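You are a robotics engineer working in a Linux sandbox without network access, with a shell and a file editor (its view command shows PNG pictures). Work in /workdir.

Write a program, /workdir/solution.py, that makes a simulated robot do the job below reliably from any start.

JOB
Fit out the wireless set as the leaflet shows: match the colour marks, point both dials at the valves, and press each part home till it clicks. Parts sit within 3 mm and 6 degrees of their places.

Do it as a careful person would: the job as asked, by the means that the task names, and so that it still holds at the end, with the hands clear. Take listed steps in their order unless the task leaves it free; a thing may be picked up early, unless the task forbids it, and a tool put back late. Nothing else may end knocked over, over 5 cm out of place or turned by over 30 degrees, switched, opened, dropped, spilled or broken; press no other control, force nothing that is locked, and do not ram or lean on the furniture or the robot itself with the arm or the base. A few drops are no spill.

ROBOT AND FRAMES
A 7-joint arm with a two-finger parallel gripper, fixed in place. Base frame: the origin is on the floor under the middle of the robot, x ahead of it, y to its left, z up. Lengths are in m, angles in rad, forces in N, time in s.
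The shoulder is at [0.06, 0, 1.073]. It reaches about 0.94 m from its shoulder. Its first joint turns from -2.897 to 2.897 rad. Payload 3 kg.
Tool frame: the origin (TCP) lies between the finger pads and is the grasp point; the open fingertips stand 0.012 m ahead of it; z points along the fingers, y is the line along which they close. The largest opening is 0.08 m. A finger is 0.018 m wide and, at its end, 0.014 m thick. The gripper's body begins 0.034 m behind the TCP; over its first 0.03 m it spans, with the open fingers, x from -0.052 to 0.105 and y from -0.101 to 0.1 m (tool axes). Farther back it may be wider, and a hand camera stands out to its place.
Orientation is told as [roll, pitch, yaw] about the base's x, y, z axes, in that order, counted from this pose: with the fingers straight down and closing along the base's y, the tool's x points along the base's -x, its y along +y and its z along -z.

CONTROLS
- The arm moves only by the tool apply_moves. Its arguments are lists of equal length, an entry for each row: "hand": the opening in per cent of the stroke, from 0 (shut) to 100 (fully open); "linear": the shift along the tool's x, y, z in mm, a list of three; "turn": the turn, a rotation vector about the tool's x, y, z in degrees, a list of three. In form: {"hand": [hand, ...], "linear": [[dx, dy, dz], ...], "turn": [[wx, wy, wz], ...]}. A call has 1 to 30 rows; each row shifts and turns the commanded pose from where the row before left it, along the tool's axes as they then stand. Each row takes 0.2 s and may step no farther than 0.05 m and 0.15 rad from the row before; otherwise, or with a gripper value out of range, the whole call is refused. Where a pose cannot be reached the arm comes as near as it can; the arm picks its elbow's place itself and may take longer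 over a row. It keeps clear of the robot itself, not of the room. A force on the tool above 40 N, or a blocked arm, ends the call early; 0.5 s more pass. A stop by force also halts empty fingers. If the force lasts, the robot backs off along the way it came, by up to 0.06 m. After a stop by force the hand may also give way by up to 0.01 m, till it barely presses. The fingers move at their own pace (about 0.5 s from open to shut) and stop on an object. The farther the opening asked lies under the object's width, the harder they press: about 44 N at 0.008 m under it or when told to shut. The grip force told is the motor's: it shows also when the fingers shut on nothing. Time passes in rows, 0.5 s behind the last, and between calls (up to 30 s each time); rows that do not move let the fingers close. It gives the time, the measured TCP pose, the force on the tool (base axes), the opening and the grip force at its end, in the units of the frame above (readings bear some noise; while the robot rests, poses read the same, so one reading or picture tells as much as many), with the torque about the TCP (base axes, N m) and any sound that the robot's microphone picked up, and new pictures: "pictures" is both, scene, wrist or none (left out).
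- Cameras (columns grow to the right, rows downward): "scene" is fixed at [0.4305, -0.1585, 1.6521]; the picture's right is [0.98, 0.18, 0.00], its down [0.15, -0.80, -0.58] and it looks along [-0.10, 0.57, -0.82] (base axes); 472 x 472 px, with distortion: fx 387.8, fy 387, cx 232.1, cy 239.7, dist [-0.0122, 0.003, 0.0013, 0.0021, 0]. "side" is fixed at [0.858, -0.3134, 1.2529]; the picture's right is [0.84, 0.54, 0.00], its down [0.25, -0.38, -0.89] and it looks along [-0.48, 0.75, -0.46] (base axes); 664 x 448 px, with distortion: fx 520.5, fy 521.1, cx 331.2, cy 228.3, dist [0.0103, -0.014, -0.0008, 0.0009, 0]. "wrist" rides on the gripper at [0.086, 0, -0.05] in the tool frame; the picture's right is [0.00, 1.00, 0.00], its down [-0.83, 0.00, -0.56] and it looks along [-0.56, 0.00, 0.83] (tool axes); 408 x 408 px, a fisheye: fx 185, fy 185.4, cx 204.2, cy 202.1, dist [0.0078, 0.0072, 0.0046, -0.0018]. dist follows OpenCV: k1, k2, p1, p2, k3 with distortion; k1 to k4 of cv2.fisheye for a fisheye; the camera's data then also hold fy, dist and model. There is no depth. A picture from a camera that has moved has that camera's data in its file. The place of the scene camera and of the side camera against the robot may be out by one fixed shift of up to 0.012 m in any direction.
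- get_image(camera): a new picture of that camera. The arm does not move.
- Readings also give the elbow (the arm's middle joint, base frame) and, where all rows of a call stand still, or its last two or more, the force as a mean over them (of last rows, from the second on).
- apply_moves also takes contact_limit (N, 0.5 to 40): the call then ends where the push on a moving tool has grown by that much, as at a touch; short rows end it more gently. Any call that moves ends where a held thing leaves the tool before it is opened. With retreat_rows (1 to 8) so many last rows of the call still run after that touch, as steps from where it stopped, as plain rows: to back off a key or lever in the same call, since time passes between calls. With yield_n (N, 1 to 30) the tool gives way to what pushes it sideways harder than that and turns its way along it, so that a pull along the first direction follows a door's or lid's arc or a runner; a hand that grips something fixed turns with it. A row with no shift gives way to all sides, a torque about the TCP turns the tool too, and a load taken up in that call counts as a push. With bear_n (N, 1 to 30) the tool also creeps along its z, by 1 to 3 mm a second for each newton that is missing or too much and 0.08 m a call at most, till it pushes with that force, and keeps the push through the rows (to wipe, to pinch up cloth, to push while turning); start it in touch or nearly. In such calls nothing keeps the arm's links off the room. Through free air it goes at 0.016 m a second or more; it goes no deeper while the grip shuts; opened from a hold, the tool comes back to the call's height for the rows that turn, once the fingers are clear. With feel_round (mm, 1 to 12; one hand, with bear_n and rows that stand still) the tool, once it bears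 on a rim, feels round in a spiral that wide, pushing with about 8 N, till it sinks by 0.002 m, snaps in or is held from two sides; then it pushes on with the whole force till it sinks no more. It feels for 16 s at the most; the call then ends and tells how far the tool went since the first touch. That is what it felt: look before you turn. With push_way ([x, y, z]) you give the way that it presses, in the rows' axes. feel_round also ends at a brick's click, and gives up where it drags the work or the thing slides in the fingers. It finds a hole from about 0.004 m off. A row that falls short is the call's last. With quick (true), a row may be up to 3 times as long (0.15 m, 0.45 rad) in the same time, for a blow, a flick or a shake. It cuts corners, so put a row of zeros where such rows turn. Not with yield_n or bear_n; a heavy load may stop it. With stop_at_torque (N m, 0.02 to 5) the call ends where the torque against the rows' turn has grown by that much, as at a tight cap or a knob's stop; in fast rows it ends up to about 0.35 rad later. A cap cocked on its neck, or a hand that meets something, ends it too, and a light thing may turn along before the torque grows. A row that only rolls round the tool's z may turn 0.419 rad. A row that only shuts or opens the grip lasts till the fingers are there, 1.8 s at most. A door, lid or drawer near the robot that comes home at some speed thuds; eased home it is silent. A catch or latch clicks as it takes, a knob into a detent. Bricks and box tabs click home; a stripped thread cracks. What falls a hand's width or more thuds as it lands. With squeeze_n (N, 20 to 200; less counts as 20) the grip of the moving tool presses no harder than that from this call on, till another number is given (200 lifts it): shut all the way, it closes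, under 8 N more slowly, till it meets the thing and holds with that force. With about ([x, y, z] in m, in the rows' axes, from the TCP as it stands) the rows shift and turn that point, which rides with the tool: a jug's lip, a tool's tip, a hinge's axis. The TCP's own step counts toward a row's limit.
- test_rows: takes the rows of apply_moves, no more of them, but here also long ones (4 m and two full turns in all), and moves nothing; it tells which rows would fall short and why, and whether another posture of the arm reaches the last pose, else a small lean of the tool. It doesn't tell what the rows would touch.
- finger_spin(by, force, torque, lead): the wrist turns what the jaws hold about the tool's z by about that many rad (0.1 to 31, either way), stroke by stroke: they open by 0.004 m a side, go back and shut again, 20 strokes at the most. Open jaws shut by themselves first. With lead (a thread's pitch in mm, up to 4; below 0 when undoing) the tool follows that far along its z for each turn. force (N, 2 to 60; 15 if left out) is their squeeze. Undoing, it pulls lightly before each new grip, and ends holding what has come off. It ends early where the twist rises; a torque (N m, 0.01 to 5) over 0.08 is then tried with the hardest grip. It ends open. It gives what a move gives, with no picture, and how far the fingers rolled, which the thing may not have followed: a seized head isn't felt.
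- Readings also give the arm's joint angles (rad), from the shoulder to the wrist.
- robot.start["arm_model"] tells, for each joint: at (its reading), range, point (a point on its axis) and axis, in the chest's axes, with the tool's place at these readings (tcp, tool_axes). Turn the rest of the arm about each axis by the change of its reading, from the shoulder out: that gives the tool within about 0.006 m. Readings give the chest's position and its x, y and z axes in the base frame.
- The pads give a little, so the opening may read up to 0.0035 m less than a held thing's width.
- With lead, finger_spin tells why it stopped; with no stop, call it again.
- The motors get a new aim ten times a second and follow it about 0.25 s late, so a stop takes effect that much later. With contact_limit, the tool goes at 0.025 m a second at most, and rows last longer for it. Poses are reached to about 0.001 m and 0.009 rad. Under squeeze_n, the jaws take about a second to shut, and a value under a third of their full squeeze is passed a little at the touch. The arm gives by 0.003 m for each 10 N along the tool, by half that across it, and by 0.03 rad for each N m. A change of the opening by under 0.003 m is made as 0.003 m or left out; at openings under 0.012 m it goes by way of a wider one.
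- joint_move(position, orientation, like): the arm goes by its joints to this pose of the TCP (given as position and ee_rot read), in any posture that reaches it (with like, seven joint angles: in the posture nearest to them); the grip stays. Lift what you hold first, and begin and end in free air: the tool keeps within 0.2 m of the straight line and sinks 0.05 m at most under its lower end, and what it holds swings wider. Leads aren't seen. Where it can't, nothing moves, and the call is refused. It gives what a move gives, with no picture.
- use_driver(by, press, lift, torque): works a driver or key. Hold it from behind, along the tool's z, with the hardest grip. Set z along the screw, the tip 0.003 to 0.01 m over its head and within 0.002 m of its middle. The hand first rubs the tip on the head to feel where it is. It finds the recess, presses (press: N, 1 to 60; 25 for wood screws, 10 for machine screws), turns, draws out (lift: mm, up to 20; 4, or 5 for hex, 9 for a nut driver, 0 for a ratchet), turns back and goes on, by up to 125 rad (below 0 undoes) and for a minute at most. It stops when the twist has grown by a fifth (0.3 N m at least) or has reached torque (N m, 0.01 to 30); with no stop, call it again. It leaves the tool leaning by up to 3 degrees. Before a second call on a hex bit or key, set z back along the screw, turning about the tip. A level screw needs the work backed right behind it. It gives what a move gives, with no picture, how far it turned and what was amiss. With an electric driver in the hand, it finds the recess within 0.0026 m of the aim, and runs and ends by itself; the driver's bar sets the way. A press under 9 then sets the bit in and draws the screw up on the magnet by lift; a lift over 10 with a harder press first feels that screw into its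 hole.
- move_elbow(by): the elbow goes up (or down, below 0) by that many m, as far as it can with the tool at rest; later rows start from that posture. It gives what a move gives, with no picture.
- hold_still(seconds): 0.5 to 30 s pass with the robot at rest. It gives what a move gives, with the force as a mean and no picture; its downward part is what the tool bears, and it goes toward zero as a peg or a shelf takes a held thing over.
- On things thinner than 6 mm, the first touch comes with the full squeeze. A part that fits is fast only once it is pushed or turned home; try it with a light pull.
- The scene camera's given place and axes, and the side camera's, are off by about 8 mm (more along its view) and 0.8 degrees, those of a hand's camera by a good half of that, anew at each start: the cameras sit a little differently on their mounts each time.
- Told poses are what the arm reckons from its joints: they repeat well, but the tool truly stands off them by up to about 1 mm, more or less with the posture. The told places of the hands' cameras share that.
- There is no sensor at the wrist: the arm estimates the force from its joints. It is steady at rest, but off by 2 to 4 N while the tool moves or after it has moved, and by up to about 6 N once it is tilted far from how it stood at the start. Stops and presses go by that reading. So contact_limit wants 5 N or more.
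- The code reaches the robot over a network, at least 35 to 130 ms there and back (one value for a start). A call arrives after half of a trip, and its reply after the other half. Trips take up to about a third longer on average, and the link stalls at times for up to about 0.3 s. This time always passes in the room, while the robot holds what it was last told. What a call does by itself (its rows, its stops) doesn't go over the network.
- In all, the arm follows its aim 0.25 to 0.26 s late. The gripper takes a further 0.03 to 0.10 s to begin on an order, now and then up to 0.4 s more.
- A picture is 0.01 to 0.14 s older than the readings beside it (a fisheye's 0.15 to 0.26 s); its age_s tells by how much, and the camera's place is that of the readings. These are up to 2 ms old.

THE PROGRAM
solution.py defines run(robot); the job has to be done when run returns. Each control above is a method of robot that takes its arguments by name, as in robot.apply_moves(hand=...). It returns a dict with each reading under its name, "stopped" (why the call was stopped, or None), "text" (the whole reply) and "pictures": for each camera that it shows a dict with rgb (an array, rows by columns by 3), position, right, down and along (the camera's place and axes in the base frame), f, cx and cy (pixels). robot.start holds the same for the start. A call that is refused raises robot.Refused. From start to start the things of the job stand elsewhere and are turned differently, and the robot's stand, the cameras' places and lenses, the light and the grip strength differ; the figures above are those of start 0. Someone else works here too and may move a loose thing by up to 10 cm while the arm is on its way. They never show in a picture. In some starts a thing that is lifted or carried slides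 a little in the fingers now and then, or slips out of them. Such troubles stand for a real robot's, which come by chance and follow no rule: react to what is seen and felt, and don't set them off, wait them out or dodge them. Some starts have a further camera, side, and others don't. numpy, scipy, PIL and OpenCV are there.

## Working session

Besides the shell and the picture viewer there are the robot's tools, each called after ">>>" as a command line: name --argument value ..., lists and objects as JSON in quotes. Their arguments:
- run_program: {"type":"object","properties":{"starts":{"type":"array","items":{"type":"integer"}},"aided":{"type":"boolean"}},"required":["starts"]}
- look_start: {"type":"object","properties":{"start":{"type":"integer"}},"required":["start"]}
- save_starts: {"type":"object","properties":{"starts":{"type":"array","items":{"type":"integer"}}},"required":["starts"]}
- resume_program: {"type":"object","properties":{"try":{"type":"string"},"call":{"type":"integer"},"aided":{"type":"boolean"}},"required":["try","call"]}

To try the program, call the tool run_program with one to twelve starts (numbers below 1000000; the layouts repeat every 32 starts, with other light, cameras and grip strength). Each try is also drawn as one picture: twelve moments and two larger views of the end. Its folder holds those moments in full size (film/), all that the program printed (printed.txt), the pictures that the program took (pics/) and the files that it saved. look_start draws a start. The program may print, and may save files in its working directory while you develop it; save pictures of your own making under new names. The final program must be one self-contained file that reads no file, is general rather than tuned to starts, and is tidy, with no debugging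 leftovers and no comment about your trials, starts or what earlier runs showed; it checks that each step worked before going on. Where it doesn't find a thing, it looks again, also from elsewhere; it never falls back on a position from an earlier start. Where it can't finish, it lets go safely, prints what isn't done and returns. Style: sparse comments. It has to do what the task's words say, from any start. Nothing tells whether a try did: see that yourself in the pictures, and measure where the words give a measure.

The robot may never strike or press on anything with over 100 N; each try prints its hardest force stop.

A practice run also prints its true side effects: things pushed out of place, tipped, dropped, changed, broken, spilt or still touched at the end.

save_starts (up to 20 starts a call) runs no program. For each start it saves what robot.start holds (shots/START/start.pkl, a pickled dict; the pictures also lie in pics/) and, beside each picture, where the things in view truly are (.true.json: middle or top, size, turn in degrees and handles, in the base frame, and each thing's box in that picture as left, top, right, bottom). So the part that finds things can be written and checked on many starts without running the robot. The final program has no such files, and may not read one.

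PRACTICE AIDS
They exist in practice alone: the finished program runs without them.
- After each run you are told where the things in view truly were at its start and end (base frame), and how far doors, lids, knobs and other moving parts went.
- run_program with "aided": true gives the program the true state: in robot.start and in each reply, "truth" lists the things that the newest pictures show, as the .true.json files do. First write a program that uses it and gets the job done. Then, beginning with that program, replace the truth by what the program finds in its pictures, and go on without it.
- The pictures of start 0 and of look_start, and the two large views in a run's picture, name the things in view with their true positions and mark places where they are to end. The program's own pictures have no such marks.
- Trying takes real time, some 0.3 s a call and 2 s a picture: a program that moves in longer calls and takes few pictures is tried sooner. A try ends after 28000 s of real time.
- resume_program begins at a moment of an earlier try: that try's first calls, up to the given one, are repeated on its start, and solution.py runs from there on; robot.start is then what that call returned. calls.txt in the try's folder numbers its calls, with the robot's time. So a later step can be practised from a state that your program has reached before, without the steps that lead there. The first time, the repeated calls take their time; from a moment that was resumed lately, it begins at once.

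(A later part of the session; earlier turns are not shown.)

```bash
cd /workdir && cat src/e_find.py
```

```text
# ---------------------------------------------------------------- reading the table

def blur(image, sigma):
    return cv2.GaussianBlur(image.astype(np.float32), (0, 0), sigma)


def disc(radius):
    return cv2.getStructuringElement(cv2.MORPH_ELLIPSE, (2 * radius + 1,) * 2)


def read_colours(view, frame, usual=None):
    """Sets view.bare, the plain table, and view.evidence: for each material a map from -1 to 1.

    Returns the table's colour; usual is that colour from an earlier picture."""
    height, width = view.rgb.shape[:2]
    log = np.log(blur(view.rgb, 0.5) + 12)
    colour = np.dstack([log.mean(2), log[..., 0] - log[..., 1], log[..., 2] - log[..., 1]])
    soft = blur(colour, 0.8)
    contrast = np.sqrt(np.maximum(blur(soft ** 2, 1.5) - blur(soft, 1.5) ** 2, 0).sum(2))
    pixels = np.dstack(np.meshgrid(np.arange(0, width, 2), np.arange(0, height, 2))) + 0.5
    rays = view.rays(pixels.reshape(-1, 2))
    depth = (frame.p[2] - view.pose.p[2]) / np.minimum(rays[:, 2], -0.02)
    ground = view.pose.p + rays * depth[:, None]
    x, y, _ = frame.inv()(ground).T
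    nearby = (np.abs(x) < 0.42) & (y < 0.11) & (y > -0.43) & ((np.abs(x) > 0.23) | (y < -0.14))
    maps = np.c_[view.sees(ground), nearby * (depth / view.focal[0]) ** 2]
    seen, area = cv2.split(cv2.resize(maps.reshape(*pixels.shape), (width, height)))
    view.seen = ndimage.binary_erosion(seen > 0.5, iterations=2)

    base, leeway = usual, [0.8, 0.14, 0.14]
    if usual is None:
        base, leeway = np.array([4.8, 0, 0]), [1, 0.25, 0.25]
    grey = view.seen & (np.abs(soft - base) < leeway).all(2)
    grain = np.percentile(contrast[grey], 20) if grey.any() else 0.01
    smooth = ndimage.binary_opening(grey & (contrast < 0.018 + 1.3 * grain), iterations=2)
    labels, _ = ndimage.label(smooth)
    bare = (np.bincount(labels.ravel(), (area * smooth).ravel()) > 0.0015)[labels] & smooth
    base = np.median(soft[bare], axis=0) if bare.any() else base
    coarse = cv2.resize(np.dstack([soft, np.ones_like(contrast)]) * bare[..., None], None,
                        fx=0.25, fy=0.25, interpolation=cv2.INTER_AREA)
    local = blur(coarse, 4) + 0.1 * blur(coarse, 12) + 1e-3 * np.r_[base, 1]
    colour -= cv2.resize(local[..., :3] / local[..., 3:], (width, height))

    likely = np.array([(1 + (((colour - mean) / spread) ** 2).sum(2) / 6) ** -4.5 / spread.prod()
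                       for mean, spread in zip(np.float32(MEAN), np.float32(SPREAD))])
    busy = np.clip((contrast - grain) / 0.06, 0.02, 1)
    likely[[MATERIAL[name] for name in ("silver", "glass", "brass")]] *= busy
    likely[MATERIAL["silver"]] += 0.3 * busy * likely[MATERIAL["white"]]
    likely[MATERIAL["table"]] *= 1.3 - busy
    otherwise = 0.05 * likely.sum(0) + 0.25 * likely[:3].sum(0) + 0.3
    view.evidence = np.clip(np.log(likely / otherwise) / 2, -1, 1) * view.seen
    view.colour = colour * np.float32([1, 2, 2])
    plain = view.evidence[:2].max(0) > 0
    view.bare = ndimage.binary_dilation(bare, iterations=12, mask=plain | bare)
    return base


def paint(view, shape, pose):
    """The pixels that a shape covers, with its depth and material there."""
    size = np.array(view.rgb.shape[1::-1])
    points = pose(shape.skin(12)[0])
    pixels = view.project(points[(points - view.pose.p) @ view.pose.R[:, 2] > 0])
    low = np.clip(pixels.min(0, initial=1e3) - 8, 0, size).astype(int)
    high = np.clip(pixels.max(0, initial=-1e3) + 8, low, size).astype(int)
    u, v = (a.ravel() for a in np.mgrid[low[0]:high[0], low[1]:high[1]])
    depth, material = shape.cast(pose.inv()(view.pose.p), view.rays(np.c_[u, v] + 0.0) @ pose.R)
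    hit = material >= 0
    return (v[hit], u[hit]), depth[hit], material[hit]


class Terrain:
    """Heights of whatever stands on the table, carved out by the pictures."""

    CELL, CORNER, SIZE = 4 * MM, np.array([-0.8, -0.56]), (400, 230)
    LEVELS = np.array([2, 10, 21, 30, 42, 56, 72, 90, 110, 135, 160, 190]) * MM
    TALL, BOARD, DEPTH = 0.32, 0.02, 0.435

    def __init__(self, frame):
        self.frame = frame
        self.places = self.CORNER + np.dstack(np.indices(self.SIZE)) * self.CELL
        x, y = np.moveaxis(self.places, 2, 0)
        leaflet = np.minimum(3 * (y - 0.102), self.TALL)  # it leans back, away from the set
        self.height = np.where((np.abs(x) < 0.3) & (y > 0.105), leaflet, self.TALL)
        self.wood = np.zeros(self.SIZE)
        self.table = self.boards = np.zeros(self.SIZE, bool)

    def cells(self, points):
        index = np.rint((self.frame.inv()(points)[..., :2] - self.CORNER) / self.CELL)
        return tuple(np.moveaxis(np.clip(index, 0, np.array(self.SIZE) - 1).astype(int), -1, 0))

    def points(self, where, z):
        return self.frame(np.c_[self.places[where], np.full(where.sum(), z)])

    def carve(self, view, chassis):
        wood = ndimage.binary_opening(view.evidence[MATERIAL["wood"]] > 0, iterations=2)
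        floor = np.select([view.bare, wood], [0, self.BOARD], 1)
        (v, u), depth, _ = paint(view, PLINTH, chassis)
        hit = view.pose.p[2] + depth * view.rays(np.c_[u, v] + 0.0)[:, 2] - self.frame.p[2]
        floor[v, u] = np.where(view.seen[v, u], hit + MM, 1)
        for z in self.LEVELS:
            where = self.height > z
            self.height[where] = np.where(floor[view.pixels(self.points(where, z))] < z, z,
                                          self.height[where])
        where = self.height > self.BOARD
        points = self.points(where, self.BOARD)
        at = view.pixels(points)
        self.wood[where] += (wood[at] - 0.5) * view.seen[at] / ((points - view.pose.p) ** 2).sum(1)

    def outline(self):
        """Finds the table's extent and the wooden boards on it."""
        def filled(mask):
            hull = cv2.convexHull(np.argwhere(mask)[:, ::-1].astype(np.int32))
            box = np.int32(cv2.boxPoints(cv2.minAreaRect(hull)).round())
            corners = box if cv2.contourArea(hull) > 0.8 * cv2.contourArea(box) else hull
            return cv2.fillConvexPoly(np.zeros(self.SIZE, np.uint8), corners, 1) > 0

        x, y = np.moveaxis(self.places, 2, 0)
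        bare = ndimage.binary_opening(self.height < 5 * MM, iterations=4)
        front = max(np.median(np.where(bare, y, 0).min(1)[np.abs(x[:, 0]) < 0.45]), -self.DEPTH)
        self.table = (y > front) & (y < 0.2) & (np.abs(x) < 0.65)
        wood = (self.wood > 5) & (self.height > self.BOARD) & (y > front + 0.02) & (y < 0.2)
        labels, count = ndimage.label(ndimage.binary_opening(wood, iterations=2))
        for mask in (labels == label for label in range(1, count + 1)):
            if mask.sum() * self.CELL ** 2 > 0.004:
                self.boards = self.boards | filled(mask)
        self.height[y < front + 0.02] = self.LEVELS[0]

    def clear(self, shape, pose, margin):
        """Forgets a thing that is known by its model."""
        mask = np.zeros(self.SIZE, np.uint8)
        mask[self.cells(pose(shape.skin(3)[0]))] = 1
        distance = cv2.distanceTransform(1 - mask, cv2.DIST_L2, 5) * self.CELL
        shade = (distance < 2.5 * margin) & (self.height < 0.025)
        self.height[(distance <= margin) | shade] = self.LEVELS[0]

    def floor(self):
        return np.maximum(np.where(self.height > 5 * MM, self.height, 0), self.boards * self.BOARD)

    def exposed(self):
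        """Where a loose part may lie: on the table, with open ground around it."""
        low = blur((self.floor() < 0.05) & self.table, 0.03 / self.CELL) > 0.45
        return low & ndimage.binary_erosion(self.table, iterations=4)


# ---------------------------------------------------------------- finding the parts

def count_near(places, place):
    return sum(np.linalg.norm((place - other)[:2]) < 0.025 for other in places)


def trued(view, pose):
    """A dial's pose turned along its white line, if a close view shows that plainly."""
    x, y = np.meshgrid(np.arange(-4.5, 4.6, 0.25), np.arange(-3, 13.5, 0.25))
    top = np.dstack([x, y, np.full(x.shape, 24.5)]) * MM
    for _ in range(2):
        grey = sample(view.image, view.project(pose(top))).min(2)
        grey -= ndimage.grey_opening(grey, size=(1, 25))
        white = np.clip(grey / (np.percentile(grey, 95) + 1e-6) - 0.3, 1e-9, 0.5)
        labels, _ = ndimage.label(white > 1e-6)
        white *= labels == np.bincount(labels.ravel(), white.ravel()).argmax()
        (xx, xy), (_, yy) = np.cov(x.ravel(), y.ravel(), aweights=white.ravel())
        pose = pose @ Pose(R=rot(EZ * np.arctan2(-2 * xy, yy - xx) / 2))
    return pose if yy > 5 * xx else None


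class Search:
    """Looks for parts in what the things that are known leave unexplained."""

    LEVELS = np.array([10, 25, 45, 65]) * MM

    def __init__(self, views, terrain, known):
        self.views, self.terrain, self.known = views, terrain, []
        self.table, boards = terrain.frame.p[2], terrain.boards * terrain.BOARD
        self.solid, self.ground = cv2.erode(boards, disc(3)), cv2.dilate(boards, disc(4))
        self.depth = [np.where(view.seen, np.inf, 0) for view in views]
        self.claimed = [np.zeros(view.seen.shape, np.float32) for view in views]
        for shape, pose in known:
            self.explain(shape, pose)

    def explain(self, shape, pose):
        self.known.append((shape, pose))
        if shape is SET:
            cells = self.terrain.cells(pose(SET.skin(3)[0]))
            self.solid[cells], self.ground[cells] = DECK * MM, BLOCK_TOP * MM
        for view, depth, claimed in zip(self.views, self.depth, self.claimed):
            at, distance, material = paint(view, shape, pose)
            fits = np.zeros_like(claimed)
            fits[at] = np.maximum(view.evidence[(material, *at)], 0.3)
            depth[at] = np.minimum(depth[at], distance)
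            np.maximum(claimed, cv2.dilate(fits, disc(1)), out=claimed)

    def read(self, index, points, materials):
        """Evidence for these materials at these points, and how clearly they are seen."""
        view = self.views[index]
        v, u = view.pixels(points)
        square = ((points - view.pose.p) ** 2).sum(-1)
        free = square < self.depth[index][v, u] ** 2
        evidence = view.evidence[materials, v, u] - self.claimed[index][v, u]
        return np.maximum(evidence, -1) * free, free / square

    def blobs(self, kind, where, count):
        """The likeliest places of a kind among the marked cells of the terrain."""
        terrain = self.terrain
        near = cv2.dilate(np.uint8(where), disc(8)) > 0
        points = terrain.points(near, 0)[:, None] + self.LEVELS[:, None] * EZ
        materials = np.array([MATERIAL[name] for name in KINDS[kind].looks])[:, None, None]
        total, weight = 0.0, 2.0
        for index in range(len(self.views)):
            evidence, clear = self.read(index, points, materials)
            total, weight = total + (evidence.max(0) + 0.5) * clear, weight + clear
        plan = np.zeros((*terrain.SIZE, len(self.LEVELS)))
        plan[near] = np.maximum(total / weight, 0)
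        sigma = KINDS[kind].blob * MM / terrain.CELL
        strength = (blur(plan, sigma) - blur(plan, 2.5 * sigma)) * where[..., None]
        peaks = np.argwhere((strength == ndimage.maximum_filter(strength, 7)) & (strength > 0.04))
        peaks = peaks[np.argsort(-strength[tuple(peaks.T)])[:count]]
        return [terrain.frame([*terrain.places[i, j], self.LEVELS[k]]) for i, j, k in peaks]

    def nearest(self, place, count):
        around = place + 0.01 * AROUND
        clear = [self.read(index, around, 0)[1].mean() for index in range(len(self.views))]
        return [index for index in np.argsort(clear)[::-1][:count] if clear[index] > 0]

    def agreement(self, shape, p, R, chosen):
        """How much of the shape's surface has its colour in the views, for an array of poses."""
        (points, normals, materials, _), exposure = shape.skin(7), shape.exposure(7)
        world = points @ R.transpose(0, 2, 1) + p[:, None]
        pale = np.isin(materials, [MATERIAL["white"], MATERIAL["silver"]])
        doubt = pale & (R[:, 2] @ normals.T < 0.5)
        total, whole = 0.0, 1e-9
        for index in chosen:
            eye = np.einsum("nji,nj->ni", R, self.views[index].pose.p - p)
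            facing = exposure[(eye @ SIGHTS.T).argmax(1)]
            evidence, clear = self.read(index, world, materials)
            evidence = np.where(doubt, 0.4 * evidence + 0.2, evidence)
            total += (facing * evidence * clear).sum(1)
            whole += exposure.sum(1).mean() * np.mean(clear)
        return total / whole

    def sharpness(self, rim, p, R, chosen):
        """How plainly the views show an outline, for an array of poses."""
        points, across = (a @ R.transpose(0, 2, 1) for a in rim)
        total, whole = 0.0, 1e-9
        for view in (self.views[index] for index in chosen):
            distance = np.linalg.norm(view.pose.p - p[0])
            a, b = (sample(view.colour, view.project(points + p[:, None] + side * across))
                    for side in np.array([-1.3, 1.3]) * distance / view.focal[0])
            total += np.tanh(np.linalg.norm(a - b, axis=2) / 0.5).mean(1) / distance ** 2
            whole += distance ** -2
        return total / whole

    def settle(self, kind, place, rest, chosen):
        """The best pose near a place that rests in the given way (None: in any way)."""
        shape, middle = SHAPES[kind], KINDS[kind].middle
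        random, spread = np.random.default_rng(0), np.ones(6)
        if rest:
            R = sweep = rot(np.linspace(0, np.pi, 20)[:, None] * EZ) @ rest.R
            points, _, across, sides = shape.edges(rest.R[2] + middle, 0.5 * MM)
            rim = [a[sides[:, 0] != sides[:, 1]][::2] for a in (points, across)]
            spread[2:5] = rest.height is None, 0, 0
            place = np.r_[place[:2], self.table + rest.height] if rest.height else place
        else:
            R = Rotation.random(600, random_state=0).as_matrix()
        centres = np.tile(place, (len(R), 1))
        for scale in (1, 1, 0.7, 0.5, 0.3, 0.15, 0):
            p = centres - R @ middle
            if not rest:
                points = shape.skin(7)[0] @ R.transpose(0, 2, 1) + p[:, None]
                p[:, 2] += (self.solid[self.terrain.cells(points)] + self.table - points[..., 2]).max(1)
            score = self.agreement(shape, p, R, chosen)
            order = np.argsort(-score - (1.5 * self.sharpness(rim, p, R, chosen) if rest else 0))
            best = score[order[0]], Pose(p[order[0]], R[order[0]])
            count = 50 if rest else 150
            parents = order[(np.linspace(0, 1, count) ** 2 * count / 5 * scale).astype(int)]
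            noise = random.normal(size=(count, 6)) * spread * scale
            noise[0] = 0
            centres = centres[parents] + noise[:, :3] * 5 * MM
            R = rot(noise[:, 3:] * 0.3) @ R[parents]
            if rest and scale > 0.4:
                centres[-len(sweep):], R[-len(sweep):] = centres[0], sweep
        return best

    def pointer(self, pose, chosen):
        """The dial's pose turned to where its white line lies."""
        turns = rot(np.arange(0, 360, 3)[:, None] * DEG * EZ)
        line = np.c_[np.zeros(8), np.linspace(5, 13, 8), np.full(8, 24.5)] * MM
        points, bright = pose(line @ turns.transpose(0, 2, 1)), 0.0
        for index in chosen:
            view = self.views[index]
            grey = sample(view.image, view.project(points)).mean(2)
            bright += (grey * self.read(index, points, 0)[1]).mean(1)
        bright = ndimage.gaussian_filter1d(bright, 1, mode="wrap") \
            - ndimage.gaussian_filter1d(bright, 8, mode="wrap")
        return pose @ Pose(R=turns[bright.argmax()])

    def apart(self, shape, pose, chosen):
        """The share of the part's outline that has plain ground or a known thing beside it."""
        votes = [0.0]
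        for index in chosen:
            view = self.views[index]
            edges = Edges(view, shape, pose)
            beside = pose(edges.points + 5 * MM * edges.outward)[edges.outward.any(1)]
            v, u = view.pixels(beside)
            ground = (view.evidence[:3, v, u].max(0) > -0.3) | view.bare[v, u]
            votes += list((ground | (self.claimed[index][v, u] > 0))[view.seen[v, u]])
        return np.mean(votes)

    def support(self, shape, pose):
        """How far the part would float above the highest ground under it."""
        points = pose(shape.skin(7)[0])
        cells = self.terrain.cells(points)
        if self.terrain.table[cells].mean() < 0.7 or points[:, 2].min() < self.table - 5 * MM:
            return np.inf
        return (points[:, 2] - self.table - self.ground[cells]).min()

    def neighbours(self, pose):
        return [(other, at) for other, at in self.known
                if other in SHAPES.values() and np.linalg.norm(at.p - pose.p) < 0.1]

    def rate(self, kind, pose, prior, chosen):
        """Fits a part's edges from a pose; returns a merit, about 1 for a good match, and the fit."""
        shape, views = SHAPES[kind], [self.views[index] for index in chosen]
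        others = self.neighbours(pose)
        for reaches in (4, 3, 2), (2, 1.5):
            pose = self.pointer(pose, chosen) if kind == "dial" else pose
            pose, share = refine(shape, pose, views, prior, reaches, others, KINDS[kind].middle)
        score = self.agreement(shape, pose.p[None], pose.R[None], chosen)[0]
        merit = (np.clip(score + 0.2, 0, 1) * share * self.apart(shape, pose, chosen)) ** 0.5
        in_sight = sum(self.read(index, pose(shape.skin(7)[0]), 0)[1].mean() for index in chosen)
        floating = np.interp(self.support(shape, pose), (5 * MM, 15 * MM), (0, 1))
        return merit * min(in_sight / 6, 1) * (1 - floating), pose

    def confirm(self, kind, pose, prior):
        """Fits a part to close views; returns the share of its edges that agree, and the fit.

        A link is also tried end for end, and a coil turned about its ring."""
        middle, fits = KINDS[kind].middle, []
        for turn in (0, 180) if kind == "link" else (0, -10, 10, -22, 22) if kind in COILS else (0,):
            start = pose.turned(rot(pose.R[:, 0] * turn * DEG), pose(middle))
            fit, share = refine(SHAPES[kind], start, self.views, prior, (5, 3, 2, 2),
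                                self.neighbours(pose), middle, lenient=True)
            fits.append((share - 0.05 * bool(turn), fit))
        return max(fits, key=lambda fit: fit[0])

    def rested(self, kind, pose):
        """The pose laid flat on the table, if it nearly lies so."""
        pose, middle = levelled(kind, pose), pose(KINDS[kind].middle)
        for R, height in KINDS[kind].rests:
            gap = self.table + height - middle[2] if height else np.inf
            if abs(gap) < 4 * MM and angle(pose.R[2], R[2]) < 8 * DEG:
                return pose.turned(turn_onto(pose.R @ R[2], EZ), middle).shifted(gap * EZ)
        return pose

    def examine(self, kind, place):
        """The merit and pose of the part that best explains what is seen at a place."""
        chosen, best = self.nearest(place, 4), (0.0, None)
        (upright, *lying), cell = KINDS[kind].rests, self.terrain.cells(place)
        if lying and self.terrain.boards[cell]:
            stand = RACK_FLOOR if kind in VALVES else BOARD_TOP
            upright = upright._replace(height=KINDS[kind].middle[2] + stand)
            raised = [rest._replace(height=rest.height + BOARD_TOP) for rest in lying]
            lying = raised if self.solid[cell] else raised + lying
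        tries = [(*self.settle(kind, place, rest, chosen), rest)
                 for rest in (upright, *lying, None) if chosen]
        for score, pose, rest in tries:
            if score > max(0.03, 0.6 * max(t[0] for t in tries)):
                prior = stiffness(10, 15) if not rest else FLAT if rest.height else UPRIGHT
                merit, pose = self.rate(kind, pose, prior, chosen)
                found = (merit, pose) if rest else (0.92 * merit, self.rested(kind, pose))
                best = max(best, found, key=lambda t: t[0])
        return best

    def find(self, kind, count, where, doubted=()):
        """Up to count poses of a kind among the marked cells, those at doubted places last."""
        tries, middle = [], KINDS[kind].middle
        on_set = where & (self.solid > self.terrain.BOARD)
        for place in self.blobs(kind, where, count + 9) + self.blobs(kind, on_set, 3):
            if sum(merit > 0.7 for merit, _ in tries) < count:
                merit, pose = self.examine(kind, place)
                if merit > 0.3:
                    merit -= 0.2 * count_near(doubted, pose(middle))
                    same = [t for t in tries if np.linalg.norm(pose(middle) - t[1](middle)) < 0.02]
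                    if all(merit > t[0] for t in same):
                        tries = [t for t in tries if t not in same] + [(merit, pose)]
        found = sorted(tries, key=lambda t: -t[0])[:count]
        for _, pose in found:
            self.explain(SHAPES[kind], pose)
        return found
```

```bash
cd /workdir && cat src/f_arm.py src/h_bench.py
```

```text
# ---------------------------------------------------------------- the arm

class Kinematics:
    def __init__(self, start):
        model = start["arm_model"]
        chest = Pose(start["chest position"], np.array(start["chest axes"]).T)
        self.zero = np.array(model["at"])
        self.low, self.high = np.array(model["range"]).T
        self.points, self.axes = chest(model["point"]), unit(model["axis"] @ chest.R.T)
        self.tool = chest @ Pose(model["tcp"], np.array(model["tool_axes"]).T)
        self.shoulder = self.points[1]

    def forward(self, q):
        """Tool places and axes, joint places and axes, for an array of postures."""
        R, t = np.broadcast_to(np.eye(3), (len(q), 3, 3)), np.zeros((len(q), 3))
        points, axes = [], []
        for point, axis, turn in zip(self.points, self.axes, (q - self.zero).T[..., None, None]):
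            points.append(R @ point + t)
            axes.append(R @ axis)
            cross = np.cross(np.eye(3), axis)
            R = R @ (np.eye(3) + np.sin(turn) * cross + (1 - np.cos(turn)) * (cross @ cross))
            t = points[-1] - R @ point
        return R @ self.tool.p + t, R @ self.tool.R, np.stack(points, 1), np.stack(axes, 1)

    def solve(self, poses, seeds=None):
        """Elbow-up postures for the poses and their room to the nearest limit (< 0: no way)."""
        p, R = poses.p, poses.R
        if seeds is None:
            q = np.tile([0, 0.4, 0, 1.9, 0, 1.1, 0.0], (len(p), 1))
            wrist = p - 0.2 * R[:, :, 2] - self.shoulder
            q[:, 0] = np.arctan2(wrist[:, 1], wrist[:, 0])
            _, now, _, axes = self.forward(q)
            change = R @ now.transpose(0, 2, 1)
            twist = Rotation.from_matrix(change).as_quat()
            q[:, 6] = 2 * np.arctan2((twist[:, :3] * axes[:, 6]).sum(1), twist[:, 3])
        else:
            q = np.array(seeds, float)
        for step in range(24):
            at, now, points, axes = self.forward(q)
            error = np.c_[p - at, 0.3 * rotvec(R @ now.transpose(0, 2, 1))]
            J = np.concatenate([np.cross(axes, at[:, None] - points), 0.3 * axes], 2)
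            back = J @ np.linalg.inv(J.transpose(0, 2, 1) @ J + 1e-4 * np.eye(6))
            wish = -0.5 * q * (np.arange(7) == 2) * (step < 18)
            error -= np.einsum("nj,nji->ni", wish, J)
            move = wish + np.einsum("nji,ni->nj", back, error)
            q += move / np.maximum(1, np.abs(move).max(1, keepdims=True) / 0.4)
            q[:, 3] = np.maximum(q[:, 3], 0.55)
        if seeds is None:
            middle = (self.low[6] + self.high[6]) / 2
            q[:, 6] = (q[:, 6] - middle + np.pi) % (2 * np.pi) + middle - np.pi
        room = np.minimum(np.minimum(q - self.low, self.high - q).min(1), q[:, 3] - 0.55)
        return q, np.where(np.linalg.norm(error, axis=1) < MM, room, -1.0)

    def raised(self, tool, joints, by):
        """The posture with the tool so much higher, or as high as the joints allow."""
        q, room = self.solve(tool.shifted(np.linspace(0, by, 9)[:, None] * EZ), [joints] * 9)
        i = np.r_[room[1:] > np.clip(room[0] / 2, 0, 0.04), False].argmin()
        return q[i] if room[i] > 0 else joints

    def tool_at(self, q):
        return Pose(*self.forward(q[None])[:2])[0]


class Trouble(Exception):
    """Things are not as they were taken to be."""


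class Arm:
    CAMERA, SIGHT = np.array([0.086, 0, -0.05]), np.array([-0.56, 0, 0.83])

    def __init__(self, robot):
        self.robot, self.reading = robot, robot.start
        self.kinematics = Kinematics(robot.start)
        self.aim, self.opening = self.pose, 0.08
        self.mount, self.clicked = Pose(), False

    @property
    def pose(self):
        turn = Rotation.from_euler("xyz", self.reading["ee_rot"]).as_matrix()
        return Pose(self.reading["position"], turn @ DOWN)

    @property
    def joints(self):
        return np.array(self.reading["joint angles"])

    @property
    def width(self):
        return self.reading["width"]

    @property
    def force(self):
        return np.array(self.reading["ft_force"])

    def take(self, reading, aim):
        self.reading = reading
        self.aim = self.pose if reading["stopped"] else aim
        self.clicked |= bool(re.search(r"heard:.*(snap|click)", reading["text"]))
        dev_reading(self) #dev
        return reading["stopped"]

    def follow(self, *poses, step=0.04, rest=0, **options):
        """Goes through the poses in straight lines; returns why it stopped, if it did."""
        path = [self.aim]
        for goal in poses:
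            last = path[-1]
            count = int(np.ceil(max(np.linalg.norm(goal.p - last.p) / step, 1e-3,
                                    np.linalg.norm(rotvec(goal.R @ last.R.T)) / 0.14)))
            path += [last.towards(goal, (i + 1) / count) for i in range(count)]
        path += [path[-1]] * rest
        rows = [a.inv() @ b for a, b in zip(path, path[1:])]
        for first in range(0, len(rows), 30):
            batch = rows[first:first + 30]
            reading = self.robot.apply_moves(
                hand=[float(self.opening / 0.08 * 100)] * len(batch),
                linear=[(row.p / MM).tolist() for row in batch],
                turn=[(rotvec(row.R) / DEG).tolist() for row in batch], **options)
            if self.take(reading, path[first + len(batch)]):
                return reading["stopped"]
        return None

    def lift_to(self, q):
        """Straight up to the height that the tool has in a posture."""
        by = self.kinematics.tool_at(q).p[2] - self.aim.p[2]
        return self.follow(self.aim.shifted(by * EZ)) if by > 2 * MM else None

    def swing(self, q):
        """Goes by the joints to a posture, in pieces that stray little from straight lines."""
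        way, goal = np.linspace(self.joints, q, 21), self.kinematics.tool_at(q)
        p, R, _, _ = self.kinematics.forward(way)
        if (np.linalg.norm(p - np.linspace(p[0], p[-1], 21), axis=1).max() > 0.13
                or p[:, 2].min() < min(p[0, 2], p[-1, 2]) - 0.03):
            self.swing(way[10])
            way, p, R = way[10:], p[10:], R[10:]
        angles = Rotation.from_matrix(goal.R @ DOWN).as_euler("xyz")
        try:
            stopped = self.take(self.robot.joint_move(
                position=goal.p.tolist(), orientation=angles.tolist(), like=q.tolist()), goal)
        except self.robot.Refused:
            note("refused", self.joints, q, str(sys.exc_info()[1])[:300]) #dev
            stopped = self.follow(*Pose(p, R)[2:-1:2], goal, step=0.03)
            if np.linalg.norm(self.pose.p - goal.p) > 0.01 or not alike(self.pose, goal, 5):
                stopped = stopped or "the arm fell short"
        if stopped:
            raise Trouble(stopped)

    def settle(self, goal, tolerance=0.45 * MM, **options):
        """Goes to a pose and takes out what error is left."""
        stopped = self.follow(goal, rest=1, **options)
        for _ in range(2):
            error = goal.p - self.pose.p
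            if not stopped and tolerance < np.linalg.norm(error) < 4 * MM:
                stopped = self.follow(self.aim.shifted(error))
        return stopped

    def touch_down(self, goal, gently):
        """Goes to a pose from above, the last stretch slowly, and stops at a touch."""
        steps = goal.shifted(np.arange(gently, -MM, -2 * MM)[:, None] * EZ)
        self.follow(*steps, contact_limit=6, rest=1)

    def feel(self, width):
        """Bears down and feels round for a hole, in a spiral of so many mm."""
        self.follow(rest=1, bear_n=12, feel_round=width, push_way=(-self.aim.R[2]).tolist())
        self.aim = self.pose

    def press(self, limit, lowest):
        """Pushes straight down, giving way to the sides, till it clicks."""
        while not self.clicked and self.force[2] < limit - 1.5 and self.pose.p[2] > lowest:
            aside = self.force * [1, 1, 0]
            aside *= 0.25 * (np.linalg.norm(aside) > 1.5)
            down = np.clip((limit - self.force[2]) / 2.2, 1.5, 5)
            stopped = self.follow(self.aim.shifted((aside - down * EZ) * MM), step=0.003)
            note("press", (self.pose.p[2] - lowest) / MM, self.force, (self.pose.p - self.aim.p) / MM) #dev
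            if stopped or self.pose.p[2] - self.aim.p[2] > 0.035:
                break

    def ease(self):
        self.follow(Pose(self.pose.p, self.aim.R))

    def grip(self, opening):
        if abs(opening - self.opening) > 0.5 * MM:
            self.opening = float(np.clip(opening, 0, 0.08))
            self.follow(rest=1)

    def picture(self, camera):
        return self.robot.get_image(camera=camera)["pictures"][camera]

    def look(self):
        return View(self.picture("wrist"), self.mount, self.pose, self.width)


class Part:
    def __init__(self, kind, pose, merit=1.0):
        self.kind, self.pose, self.shape = kind, levelled(kind, pose), SHAPES[kind]
        self.merit, self.moves, self.inspected = merit, 0, False

    @property
    def middle(self):
        return self.pose(KINDS[self.kind].middle)


class Bench:
    """What is known of the table, and which move comes next."""

    def __init__(self, kinematics, chassis):
        self.kinematics, self.chassis = kinematics, chassis
        self.terrain, self.stale = Terrain(chassis), False
        self.loose, self.fitted, self.failures = [], [], []

    def missing(self):
        return [place for step in STEPS for place in step if place not in self.fitted]

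    def fixed(self, more=()):
        return [(SET, self.chassis), (PLINTH, self.chassis)] + [
            (SHAPES[kind], self.chassis @ seat) for kind, seat in [*self.fitted, *more]]

    def things(self, *without):
        return self.fixed() + [(part.shape, part.pose) for part in self.loose if part not in without]

    def room(self, *without):
        return Room(self.terrain, self.things(*without), self.kinematics, self.failures)

    def order(self, step):
        """The seats of a step from the end that leaves the hand the most room."""
        def cost(places):
            total = 0.0
            for i, (kind, seat) in enumerate(places):
                room = Room(self.terrain, self.fixed(places[:i]), self.kinematics)
                placings = room.placings(kind, self.chassis @ seat)
                total += min(usable(kind, placings, rest, 1).cost.min(initial=50)
                             for rest in table_rests(kind))
            return total

        return min((step, step[::-1]), key=cost)

    def plan(self, kind, seat):
        """The next move towards filling a seat, and the part that it moves."""
        parts, seat = [part for part in self.loose if part.kind == kind], self.chassis @ seat
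        placings = self.room(*parts).placings(kind, seat)
        if not parts or not len(placings.cost):
            return NO_MOVE, None
        least, options = placings.cost.min() + (kind in PLUGS), []

        def offer(part, move, extra):
            options.append((move._replace(cost=move.cost + extra), part))

        def best():
            return min(options, key=lambda option: option[0].cost)

        rooms = {part: self.room(part) for part in parts}
        for part, room in rooms.items():
            offer(part, plan_fitting(room, kind, part.pose, seat, placings), -least)
        for part, room in rooms.items():
            if best()[0].cost < 5:
                break
            grasps = pinches(kind, part.pose)
            lifts = varied(room, grasps, part.pose, 12)
            offer(part, plan_staging(room, kind, part.pose, lifts, placings),
                  2 + 2 * part.moves - least)
            now, staging = lifts.cost.min(initial=np.inf), options[-1][0].cost
            if np.isinf(staging):
                offer(part, plan_tumble(room, kind, part.pose, lifts), 5)
            if now > 4:
                rest = min(staging - now, 8) if now < np.inf else 4
                offer(part, plan_drag(room, kind, part.pose, grasps), rest + 1.5 + 2 * (kind in VALVES))
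            if now > 6 and best()[0].cost > 10:
                for other, move in self.clearings(part, grasps):
                    offer(other, move, rest + 2 + 3 * other.moves)
        return best()

    def clearings(self, part, grasps):
        """Moves that take a neighbour out of the way of lifting a part."""
        def lifting(*without):
            return varied(self.room(part, *without), grasps, part.pose, 1).cost.min(initial=40)

        near = [other for other in self.loose
                if other is not part and np.linalg.norm(other.middle - part.middle) < 0.17]
        cleared = lifting(*near)
        if cleared > lifting() - 2:
            return
        for other in near:
            in_the_way = lifting(*(third for third in near if third is not other)) > cleared + 2
            left = min(lifting(other), cleared + 4 if in_the_way else 30)
            room = self.room(other)
            lifts = varied(room, pinches(other.kind, other.pose), other.pose, 8)
            move = plan_staging(room, other.kind, other.pose, lifts)
            yield other, move._replace(cost=move.cost + left)
```

```bash
cd /workdir && cat src/g_plan.py
```

```text
# ---------------------------------------------------------------- the hand and its grasps

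def hull_points(shape, step):
    """Points over the boxes of a shape, their edges and corners included."""
    points = []
    for centre, half, _ in shape.boxes:
        ticks = [np.linspace(-1, 1, int(2 * h / (step * MM)) + 2) for h in half]
        grid = np.stack(np.meshgrid(*ticks), -1).reshape(-1, 3)
        points.append(centre + half * grid[np.abs(grid).max(1) == 1])
    return np.vstack(points)


def body_points():
    body = palm_shape().box("black", (-41.5, 0, -64), (23, 33, 38))
    body.box("white", (0, -55, -131), (70, 66, 38))
    camera = Pose(np.array([92.7, 0, -67.5]) * MM, rot(EY * -34 * DEG))
    stalk = np.linspace((30, 0, -95), (88, 0, -70), 10)[:, None] + 6 * AROUND
    wrist = round_shape("white", [(45, -230), (45, -112)])
    return np.vstack([hull_points(body, 11), stalk.reshape(-1, 3) * MM, wrist.skin(14)[0],
                      camera(hull_points(Shape().box("black", (0, 0, 0), (25, 25, 25)), 7))])


BODY, FINGERS = body_points(), hull_points(finger_shape(0.002), 6)


def finger_points(opening):
    return FINGERS + np.sign(FINGERS) * EY * (np.asarray(opening)[..., None, None] / 2 - MM)


class Grasps(namedtuple("Grasps", "tool width cost")):
    """Tool poses in a part's frame, with the part's width there and what each costs."""

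    def best(self, cost, count):
        order = np.argsort(cost)[:count]
        order = order[np.isfinite(cost[order])]
        return Grasps(self.tool[order], self.width[order], cost[order])


@lru_cache(None)
def fitting_grasps(kind):
    """Ways to hold a kind while it is pushed in; its symmetries give the others."""
    ways = []

    def add(x, z, width, cost, tilt, yaw=0, roll=0):
        tool = Pose(np.array([x, 0, z]) * MM, lean(yaw, tilt)).turned(rot(EX * roll * DEG), np.zeros(3))
        ways.append((tool.shifted(KINDS[kind].middle * (kind in COILS)), width * MM,
                     cost + abs(tilt) / 60 + abs(roll) / 20))

    def tip(tilt):
        return 12 * np.cos(tilt * DEG) + 9 * abs(np.sin(tilt * DEG))

    if kind == "knob":
        for tilt in range(-70, 71, 10):
            add(0, max(6 + tip(tilt), 11), 22, 0, tilt)
    elif kind == "dial":
        for yaw, tilt in product(range(0, 360, 15), range(-60, 61, 15)):
            add(0, 8.5 + tip(tilt), 32, 0, tilt, yaw)
    elif kind in VALVES:
        for tilt, back in product(range(-65, 66, 5), (2.5, 6)):
            add(back * np.sin(tilt * DEG), 60 + back * np.cos(tilt * DEG), 40, back / 12, tilt)
    else:
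        width = 2 * COILS[kind] if kind in COILS else 34
        heights = (4, 7) if kind in COILS else (17, 21) if kind == "link" else (20, 24)
        rolls = (0, -12, 12, -24, 24) if kind in COILS else (0,)
        tilts = (0, 15, 30, 35, 38, 41, 45, 50, 55, 60, 68)
        for z, tilt, side, roll in product(heights, tilts, (-1, 1), rolls):
            x = np.interp(tilt, (0, 35, 60, 90), (0, 8.5, 8.5, 6))
            drop = np.interp(tilt, (45, 90), (0, 4))
            add(side * x, z - drop, width, (z > heights[0]) * 0.3, side * tilt, roll=roll)
    tools, widths, costs = zip(*ways)
    return Grasps(stack(tools), np.array(widths), np.array(costs))


def table_rests(kind):
    """The poses in which a kind rests on the table, with its centre over the origin."""
    for rest in KINDS[kind].rests[kind in PLUGS:2 if kind in VALVES else 3]:
        height = rest.height - rest.R[2] @ KINDS[kind].middle if rest.height else 0
        yield Pose(np.r_[-rest.R[:2] @ centre_of(kind), height], rest.R)


def usable(kind, grasps, rest, count):
    """The best of the grasps with which the hand clears the table at a rest."""
    tools = (rest @ symmetries(kind))[:, None] @ grasps.tool
    level = (np.abs(tools.R[..., 2, 1]) < 0.1) & (tools.R[..., 2, 2] < -0.3)
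    low = np.where(level, (tools.R[..., 2, :] @ BODY.T).min(2) + tools.p[..., 2], 0).max(0)
    return grasps.best(np.where(low > 2 * MM, grasps.cost, np.inf), count)


@lru_cache(None)
def centre_of(kind):
    points, _, _, areas = SHAPES[kind].skin(2.5)
    return EZ * np.average(points[:, 2], weights=areas)


def pinches(kind, pose):
    """Any firm ways to lift a part as it lies."""
    points, normals, _, _ = SHAPES[kind].skin(2.5)
    centre, side = centre_of(kind), pose.R[:, 1 if abs(pose.R[2, 1]) < 0.7 else 0]
    yaw, tilt, roll = combinations(range(0, 180, 15), (-40, -30, -20, -10, 0, 10, 20, 30, 40),
                                   (0, -8, 8, -16, 16, -24, 24))
    along, back = combinations((0, -7, 7) + (-16, 16, -30, 30) * (kind in VALVES), (3, 7, 11, 15)) * MM
    axes = pose.R.T @ lean(yaw + np.arctan2(side[1], side[0]) / DEG + 90, tilt, roll)
    ways = []
    for R, cost in zip(axes, np.abs(tilt) / 60 + np.abs(roll) / 12):
        local, facing = (points - centre) @ R, normals @ R[:, 1]
        x, z = np.abs(local[:, 0] - along[:, None]), local[:, 2] + back[:, None]
        pad, swept = (x < 7 * MM) & (z > -6 * MM) & (z < 10 * MM), (x < 13 * MM) & (z < 14 * MM)
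        spots, skew, span = [], 0.0, 0.0
        for sign in (-1, 1):
            out = np.where(pad, sign * local[:, 1], -1)
            touch = out > out.max(1, keepdims=True) - 0.5 * MM
            touch = touch / touch.sum(1, keepdims=True)
            spots.append(touch @ local)
            skew = np.maximum(skew, np.arccos(np.clip(sign * touch @ facing, -1, 1)))
            span = np.maximum(span, np.where(swept, sign * local[:, 1], -1).max(1) - out.max(1))
        across = spots[1] - spots[0]
        skew = np.maximum(skew, np.arccos(unit(across)[:, 1])) / DEG
        for i in np.flatnonzero((skew < 24) & (span < 3 * MM) & (across[:, 1] > 0.012)
                                & ~((x < 0.024) & (z < -0.031)).any(1)):
            tool = Pose(centre + R @ [along[i], (spots[0] + spots[1])[i, 1] / 2, -back[i]], R)
            total = cost + (skew[i] / 14) ** 2 + abs(along[i]) / 0.015 + back[i] / 0.012
            ways += [(tool @ spin, across[i, 1] + 2 * span[i], total) for spin in spins(2)]
    tools, widths, costs = zip(*ways)
    return Grasps(stack(tools), np.array(widths), np.array(costs))


# ---------------------------------------------------------------- planning

class Room:
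    """What the hand has to keep clear of, and what a pose of the tool costs."""

    MARGINS = np.array([0, 2, 4, 8, 14, 24]) * MM
    PENALTIES = np.array([np.inf, 7, 3, 1.2, 0.5, 0.15, 0])
    GAPS = {0.018: 0, 0.011: 0.5, 0.007: 2}

    def __init__(self, terrain, things, kinematics, failures=()):
        self.terrain, self.kinematics, self.failures = terrain, kinematics, failures
        self.cell = terrain.CELL / 2
        self.onto = terrain.frame.inv().shifted(np.r_[self.cell - terrain.CORNER, 0])
        self.height = np.kron(terrain.floor(), np.ones((2, 2))).astype(np.float32)
        for shape, pose in things:
            points = (self.onto @ pose)(shape.skin(1.5)[0])
            np.maximum.at(self.height.ravel(), self.cells(points), points[:, 2])
        grown = [cv2.dilate(self.height, disc(round(margin / self.cell))) for margin in self.MARGINS]
        self.maps = [heights.ravel() + MM + margin / 4 for heights, margin in zip(grown, self.MARGINS)]

    def cells(self, points):
        rows, columns = self.height.shape
        i, j = ((points[..., axis] / self.cell).astype(np.int32) for axis in (0, 1))
        return np.clip(i, 0, rows - 1) * columns + np.clip(j, 0, columns - 1)

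    def clearance(self, poses, points, graze=False):
        """How many of the MARGINS the points keep at each pose; with graze, not from the table."""
        kept = np.zeros(len(poses.p), int)
        for some in np.array_split(np.arange(len(kept)), len(kept) // 200 + 1):
            world = (self.onto @ poses[some])(points[some] if points.ndim > 2 else points)
            cells, z, left = self.cells(world), world[..., 2], np.arange(len(some))
            z = np.where(z > 1.5 * MM, np.maximum(z, 8 * MM), 0) if graze else z
            for heights in self.maps:
                left = left[(z[left] > heights[cells[left]]).all(1)]
                kept[some[left]] += 1
        return kept

    def forearm(self, q):
        _, _, points, axes = self.kinematics.forward(q)
        wrist, back = points[:, 5], unit(points[:, 3] - points[:, 5])
        centres = [wrist + 0.1 * along * back + 0.05 * side * axes[:, 5]
                   for along, side in ((0, -1), (0, 1), (1, -1), (1, 1), (2, 0))]
        balls = np.stack(centres, 1)[:, :, None] + 0.062 * SIGHTS[:70:2]
        return self.clearance(Pose(np.zeros((len(q), 3))), balls.reshape(len(q), 175, 3))

    def strain(self, tools):
        """What the arm's postures at these poses cost; it must also get just above them."""
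        q, room = self.kinematics.solve(tools)
        tight = np.flatnonzero((room > 0) & (np.minimum(room, q[:, 5] - 0.2) < 0.3))
        if len(tight):
            above = self.kinematics.solve(tools[tight].shifted(0.04 * EZ))[1]
            room[tight[above < 0.01]] = -1
        return (self.PENALTIES[self.forearm(q)] + 3 * np.abs(q[:, 2])
                + np.interp(room, (0.02, 0.1, 0.25, 0.5), (4, 1.5, 0.4, 0), left=np.inf)
                + np.interp(q[:, 5], (0, 0.2, 0.5), (2.5, 0.6, 0)))

    def costs(self, tools, widths, gaps=None):
        """The cost of each tool pose (inf where it cannot be taken) and the opening for it."""
        size, gaps = tools.p.shape[:-1], gaps or self.GAPS
        tools = Pose(tools.p.reshape(-1, 3), tools.R.reshape(-1, 3, 3))
        widths = np.broadcast_to(widths, size).ravel()
        cost, opening = np.full(len(widths), np.inf), widths.astype(float)
        free = np.flatnonzero((tools.R[:, 2, 2] < -0.3) & (np.abs(tools.R[:, 2, 1]) < 0.55))
        free = free[self.clearance(tools[free], BODY[::13]) > 0]
        for gap, penalty in gaps.items():
            some = free[(cost[free] > penalty) & (widths[free] + gap <= 0.08)]
            kept = self.clearance(tools[some], finger_points(widths[some] + gap), graze=True)
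            better = self.PENALTIES[kept] + penalty < cost[some]
            cost[some[better]] = self.PENALTIES[kept[better]] + penalty
            opening[some[better]] = widths[some[better]] + gap
        free = np.flatnonzero(np.isfinite(cost))
        cost[free] += self.PENALTIES[self.clearance(tools[free], BODY)]
        free = np.flatnonzero(np.isfinite(cost))
        if len(free):
            cost[free] += self.strain(tools[free]) + 3 * np.abs(tools.R[free, 2, 1])
        for failed in self.failures:
            near = np.linalg.norm((tools.p - failed.p) * [1, 1, 0.15], axis=1) < 0.013
            parallel = np.abs(tools.R[:, :, 1] @ failed.R[:, 1]) > 0.97
            cost += near * (parallel + 2 * alike(tools, failed, 18))
        return cost.reshape(size), opening.reshape(size)

    def holds(self, grasps, poses, gaps=None):
        """Costs and openings of each grasp (columns) on a part at each pose (rows)."""
        return self.costs(poses[:, None] @ grasps.tool, grasps.width, gaps)

    def placings(self, kind, seat):
        """The fitting grasps, with what they cost at a seat."""
        grasps = fitting_grasps(kind)
        cost = self.holds(grasps, seat @ symmetries(kind), SEAT_GAPS)[0].min(0)
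        return grasps.best(grasps.cost + cost, 200)

    def open_spots(self, count):
        """Places on the table with the most room around them, within easy reach."""
        terrain = self.terrain
        free = (self.height[::2, ::2] < 5 * MM) & terrain.table
        room = cv2.distanceTransform(np.uint8(free), cv2.DIST_L2, 5) * terrain.CELL
        places = terrain.points(np.ones_like(free), 0).reshape(*free.shape, 3)
        reach = np.linalg.norm((places - self.kinematics.shoulder)[..., :2], axis=2)
        awkward = 0.2 * np.abs(reach - 0.54) + 0.04 * np.abs(terrain.places[..., 0])
        merit = np.where(room > 0.045, np.minimum(room, 0.085) - awkward, -np.inf)
        while count and np.isfinite(merit.max()):
            spot, count = places[np.unravel_index(merit.argmax(), merit.shape)], count - 1
            merit[np.linalg.norm(places - spot, axis=2) < 0.09] = -np.inf
            yield spot

    def passes(self, q, points):
        """How many of the MARGINS the arm keeps on the way through these postures."""
        way = np.vstack([np.linspace(a, b, int(np.abs(a - b).max() / 0.04) + 2)
                         for a, b in zip(q, q[1:])])
        tools = Pose(*self.kinematics.forward(way)[:2])
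        return min(self.clearance(tools.shifted(-0.015 * EZ), points).min(), self.forearm(way).min())

    def routes(self, ends, joints, points):
        """Ways up, across and down between two poses, each as four postures."""
        arm = self.kinematics
        postures = joints, arm.solve(ends[1:])[0][0]
        low = ends(points)[..., 2].min(1) - self.terrain.frame.p[2]
        outwards = (ends.p - arm.shoulder) * [1, 1, 0]
        reach = np.linalg.norm(outwards, axis=1, keepdims=True)
        for radius, height in product((1, 0.62, 0.5), (0.06, 0.11, 0.16, 0.21)):
            up = np.maximum(height - low, 0)
            first, last = map(arm.raised, ends, postures, up)
            high = ends.shifted(up[:, None] * EZ + np.minimum(radius / reach - 1, 0) * outwards)
            q, slack = arm.solve(high, postures)
            if slack.min() > 0.01:
                yield np.vstack([first, q, last])
        for back in np.outer((0.2, 0.4, 0.6), np.arange(7) == 1):  # the whole arm tipped back
            yield np.vstack([first, first - back, last - back, last])

    def route(self, ends, joints, points):
        """The clearest of those ways, and how many of the MARGINS it keeps."""
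        best, arm = (None, 0), self.kinematics
        for q in self.routes(ends, joints, points):
            if ((q > arm.low) & (q < arm.high))[2:].all():
                best = max(best, (q, self.passes(q, points)), key=lambda route: route[1])
            if best[1] == len(self.MARGINS):
                break
        return best


SEAT_GAPS = {0.011: 0, 0.007: 0.5, 0.005: 1.5}

# The tool takes a part of this width at start and leaves it at end; a drag has no width.
Move = namedtuple("Move", "cost width start opening end release goal seated")
NO_MOVE = Move(np.inf, *[None] * 7)


def cheapest(moves):
    return min([NO_MOVE, *moves], key=lambda move: move.cost)


def plan_fitting(room, kind, pose, seat, placings):
    """From where a part lies to its seat, in one grasp."""
    starts, ends = pose @ symmetries(kind), seat @ symmetries(kind)
    picks, openings = room.holds(placings, starts)
    total = picks + placings.cost
    if not np.isfinite(total).any():
        return NO_MOVE
    i, way = np.unravel_index(total.argmin(), total.shape)
    tool = placings.tool[way]
    places, releases = room.costs(ends @ tool, placings.width[way], SEAT_GAPS)
    j = places.argmin()
    return Move(total[i, way], placings.width[way], starts[i] @ tool, openings[i, way],
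                ends[j] @ tool, releases[j], ends[j], True)


def varied(room, grasps, pose, count):
    """A few cheap grasps of a part at a pose that differ from each other."""
    cost = grasps.cost + room.holds(grasps, pose[None])[0][0]
    chosen, ranking = np.full(len(cost), np.inf), cost.copy()
    for _ in range(count):
        i = ranking.argmin()
        chosen[i], ranking[i] = cost[i], np.inf
        ranking += alike(grasps.tool, grasps.tool[i], 26)
    return grasps.best(chosen, count)


def plan_staging(room, kind, pose, lifts, placings=None):
    """From where a part lies to an open spot, so that it can be fitted from there."""
    moves = []
    for spot, rest in product(list(room.open_spots(3)), table_rests(kind)) if len(lifts.cost) else ():
        goals = Pose(spot, room.terrain.frame.R) @ spins(24) @ rest
        costs, releases = room.holds(lifts, goals.shifted(EZ * MM))
        costs += lifts.cost + angle(rest.R[2], pose.R[2]) + (kind in VALVES and rest.R[2, 2] > 0.5)
        some = np.flatnonzero(np.isfinite(costs.min(1)))
        if placings and len(some):
            then = usable(kind, placings, rest, 12)
            twins = goals[some, None] @ symmetries(kind)
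            again = room.costs(twins[:, :, None] @ then.tool, then.width)[0]
            costs[some] += (again + then.cost).min((1, 2), initial=np.inf)[:, None]
        i, way = np.unravel_index(costs.argmin(), costs.shape)
        start, end = pose @ lifts.tool[way], goals[i] @ lifts.tool[way]
        opening = room.costs(start[None], lifts.width[way])[1][0]
        moves.append(Move(costs[i, way], lifts.width[way], start, opening, end, releases[i, way],
                          goals[i], False))
    return cheapest(moves)


def plan_tumble(room, kind, pose, lifts):
    """From where a part lies to an open spot, tipped so that it falls towards a way to rest."""
    R = lean(*combinations(range(0, 360, 30), range(-40, 61, 10), (0, -20, 20, -30, 30)))
    rests = np.array([rest.R[2] for rest in table_rests(kind)]) @ symmetries(kind).R
    moves = []
    for spot, (tool, width, cost) in product(list(room.open_spots(2)), zip(*lifts)):
        goals = Pose(R=R) @ tool.inv()
        up = spot - goals(SHAPES[kind].skin(3)[0])[..., 2].min(1)[:, None] * EZ
        askew = np.arccos(np.clip((goals.R[:, 2] @ rests.reshape(-1, 3).T).max(1), -1, 1))
        costs, releases = room.costs(Pose(up, R), width)
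        costs += cost + 20 * askew
        i, opening = costs.argmin(), room.costs((pose @ tool)[None], width)[1][0]
        moves.append(Move(costs[i], width, pose @ tool, opening, Pose(up[i], R[i]), releases[i],
                          goals[i].shifted(up[i]), False))
    return cheapest(moves)


def fingertips(places):
    """Tool poses that set the shut fingertips on one of the places, and how awkward each is."""
    which, yaw, tilt = combinations(range(len(places)), range(0, 360, 15),
                                    (0, 10, 20, 30, 40, 48, -10, -20))
    R = lean(yaw, tilt)
    reach = 0.012 * R[:, :, 2] - 0.009 * np.sign(tilt)[:, None] * R[:, :, 0]
    return Pose(places[which.astype(int)] - reach, R), np.abs(tilt) / 60 + 1.5 * which


def plan_drag(room, kind, pose, grasps):
    """Shut fingertips on top of a part slide it to where it can be lifted, or on the way there."""
    points = pose(SHAPES[kind].skin(3)[0])
    standing = pose.R[2, 2] > 0.9 and kind in PLUGS + VALVES
    if standing or points[:, 2].min() > room.terrain.frame.p[2] + 12 * MM:
        return NO_MOVE
    centre = pose(EZ * 0.016 if kind in COILS else KINDS[kind].middle)
    top = points[points[:, 2] > points[:, 2].max() - 1.5 * MM]
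    nearest = top[np.linalg.norm(top - room.kinematics.shoulder, axis=1).argmin()]
    centre[2] = points[np.linalg.norm((points - centre)[:, :2], axis=1) < 0.012, 2].max()
    touches = np.array([centre, nearest + 3 * MM * unit(top.mean(0) - nearest)])
    hands, awkward = fingertips(touches[:1 + (kind in PLUGS)])

    def effort(tools):
        return room.costs(tools.shifted(-MM * EZ), 0, {0: 0})[0]

    starts = effort(hands) + awkward
    some = np.argsort(starts)[:24]
    hands, starts = hands[some], starts[some]

    if kind in VALVES:  # it would roll out from under the fingers if drawn sideways
        heading, length = combinations((-7, 0, 7, 173, 180, 187), (12, 24, 40, 55))
    else:
        heading, length = combinations(range(0, 360, 15), (12, 24, 40, 60, 90, 130))
    heading = heading * DEG + np.arctan2(pose.R[1, 2], pose.R[0, 2])
    shifts = np.c_[np.cos(heading), np.sin(heading), 0 * heading] * length[:, None] * MM
    swept = room.onto(points + shifts[:, None, None] * np.linspace(0, 1, 14)[:, None, None])
    overlap = (np.maximum(swept[..., 2], 8 * MM) < room.maps[0][room.cells(swept)]).mean(2)
    fine = (np.diff(overlap) < 0.01).all(1) & (overlap[:, -1] <= overlap[:, 0] / 2)
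    shifts = shifts[fine & room.terrain.exposed()[room.terrain.cells(centre + shifts)]]
    way = np.max([effort(hands.shifted(share * shifts[:, None])) for share in (0.33, 0.67, 1)], 0)
    way = 0.6 * np.maximum(way, starts) + 0.1 * (way + starts)
    way += np.linalg.norm(shifts, axis=1)[:, None] / 0.08
    some = np.flatnonzero(np.isfinite(way.min(1)))
    if not len(some):
        return NO_MOVE
    grasps = grasps.best(np.where(np.arange(len(grasps.cost)) % 5 == 0, grasps.cost, np.inf), 150)
    lifted = (room.holds(grasps, pose.shifted(shifts[some]))[0] + grasps.cost).min(1, initial=np.inf)
    reach = np.linalg.norm((centre + shifts[some] - room.kinematics.shoulder)[:, :2], axis=1)
    total = way[some] + np.minimum(lifted, 18 + 80 * np.maximum(reach - 0.7, 0))[:, None]
    i, j = np.unravel_index(total.argmin(), total.shape)
    hand, shift = hands[j], shifts[some[i]]
    return Move(total[i, j], 0, hand, 0, hand.shifted(shift), 0, pose.shifted(shift), False)
```

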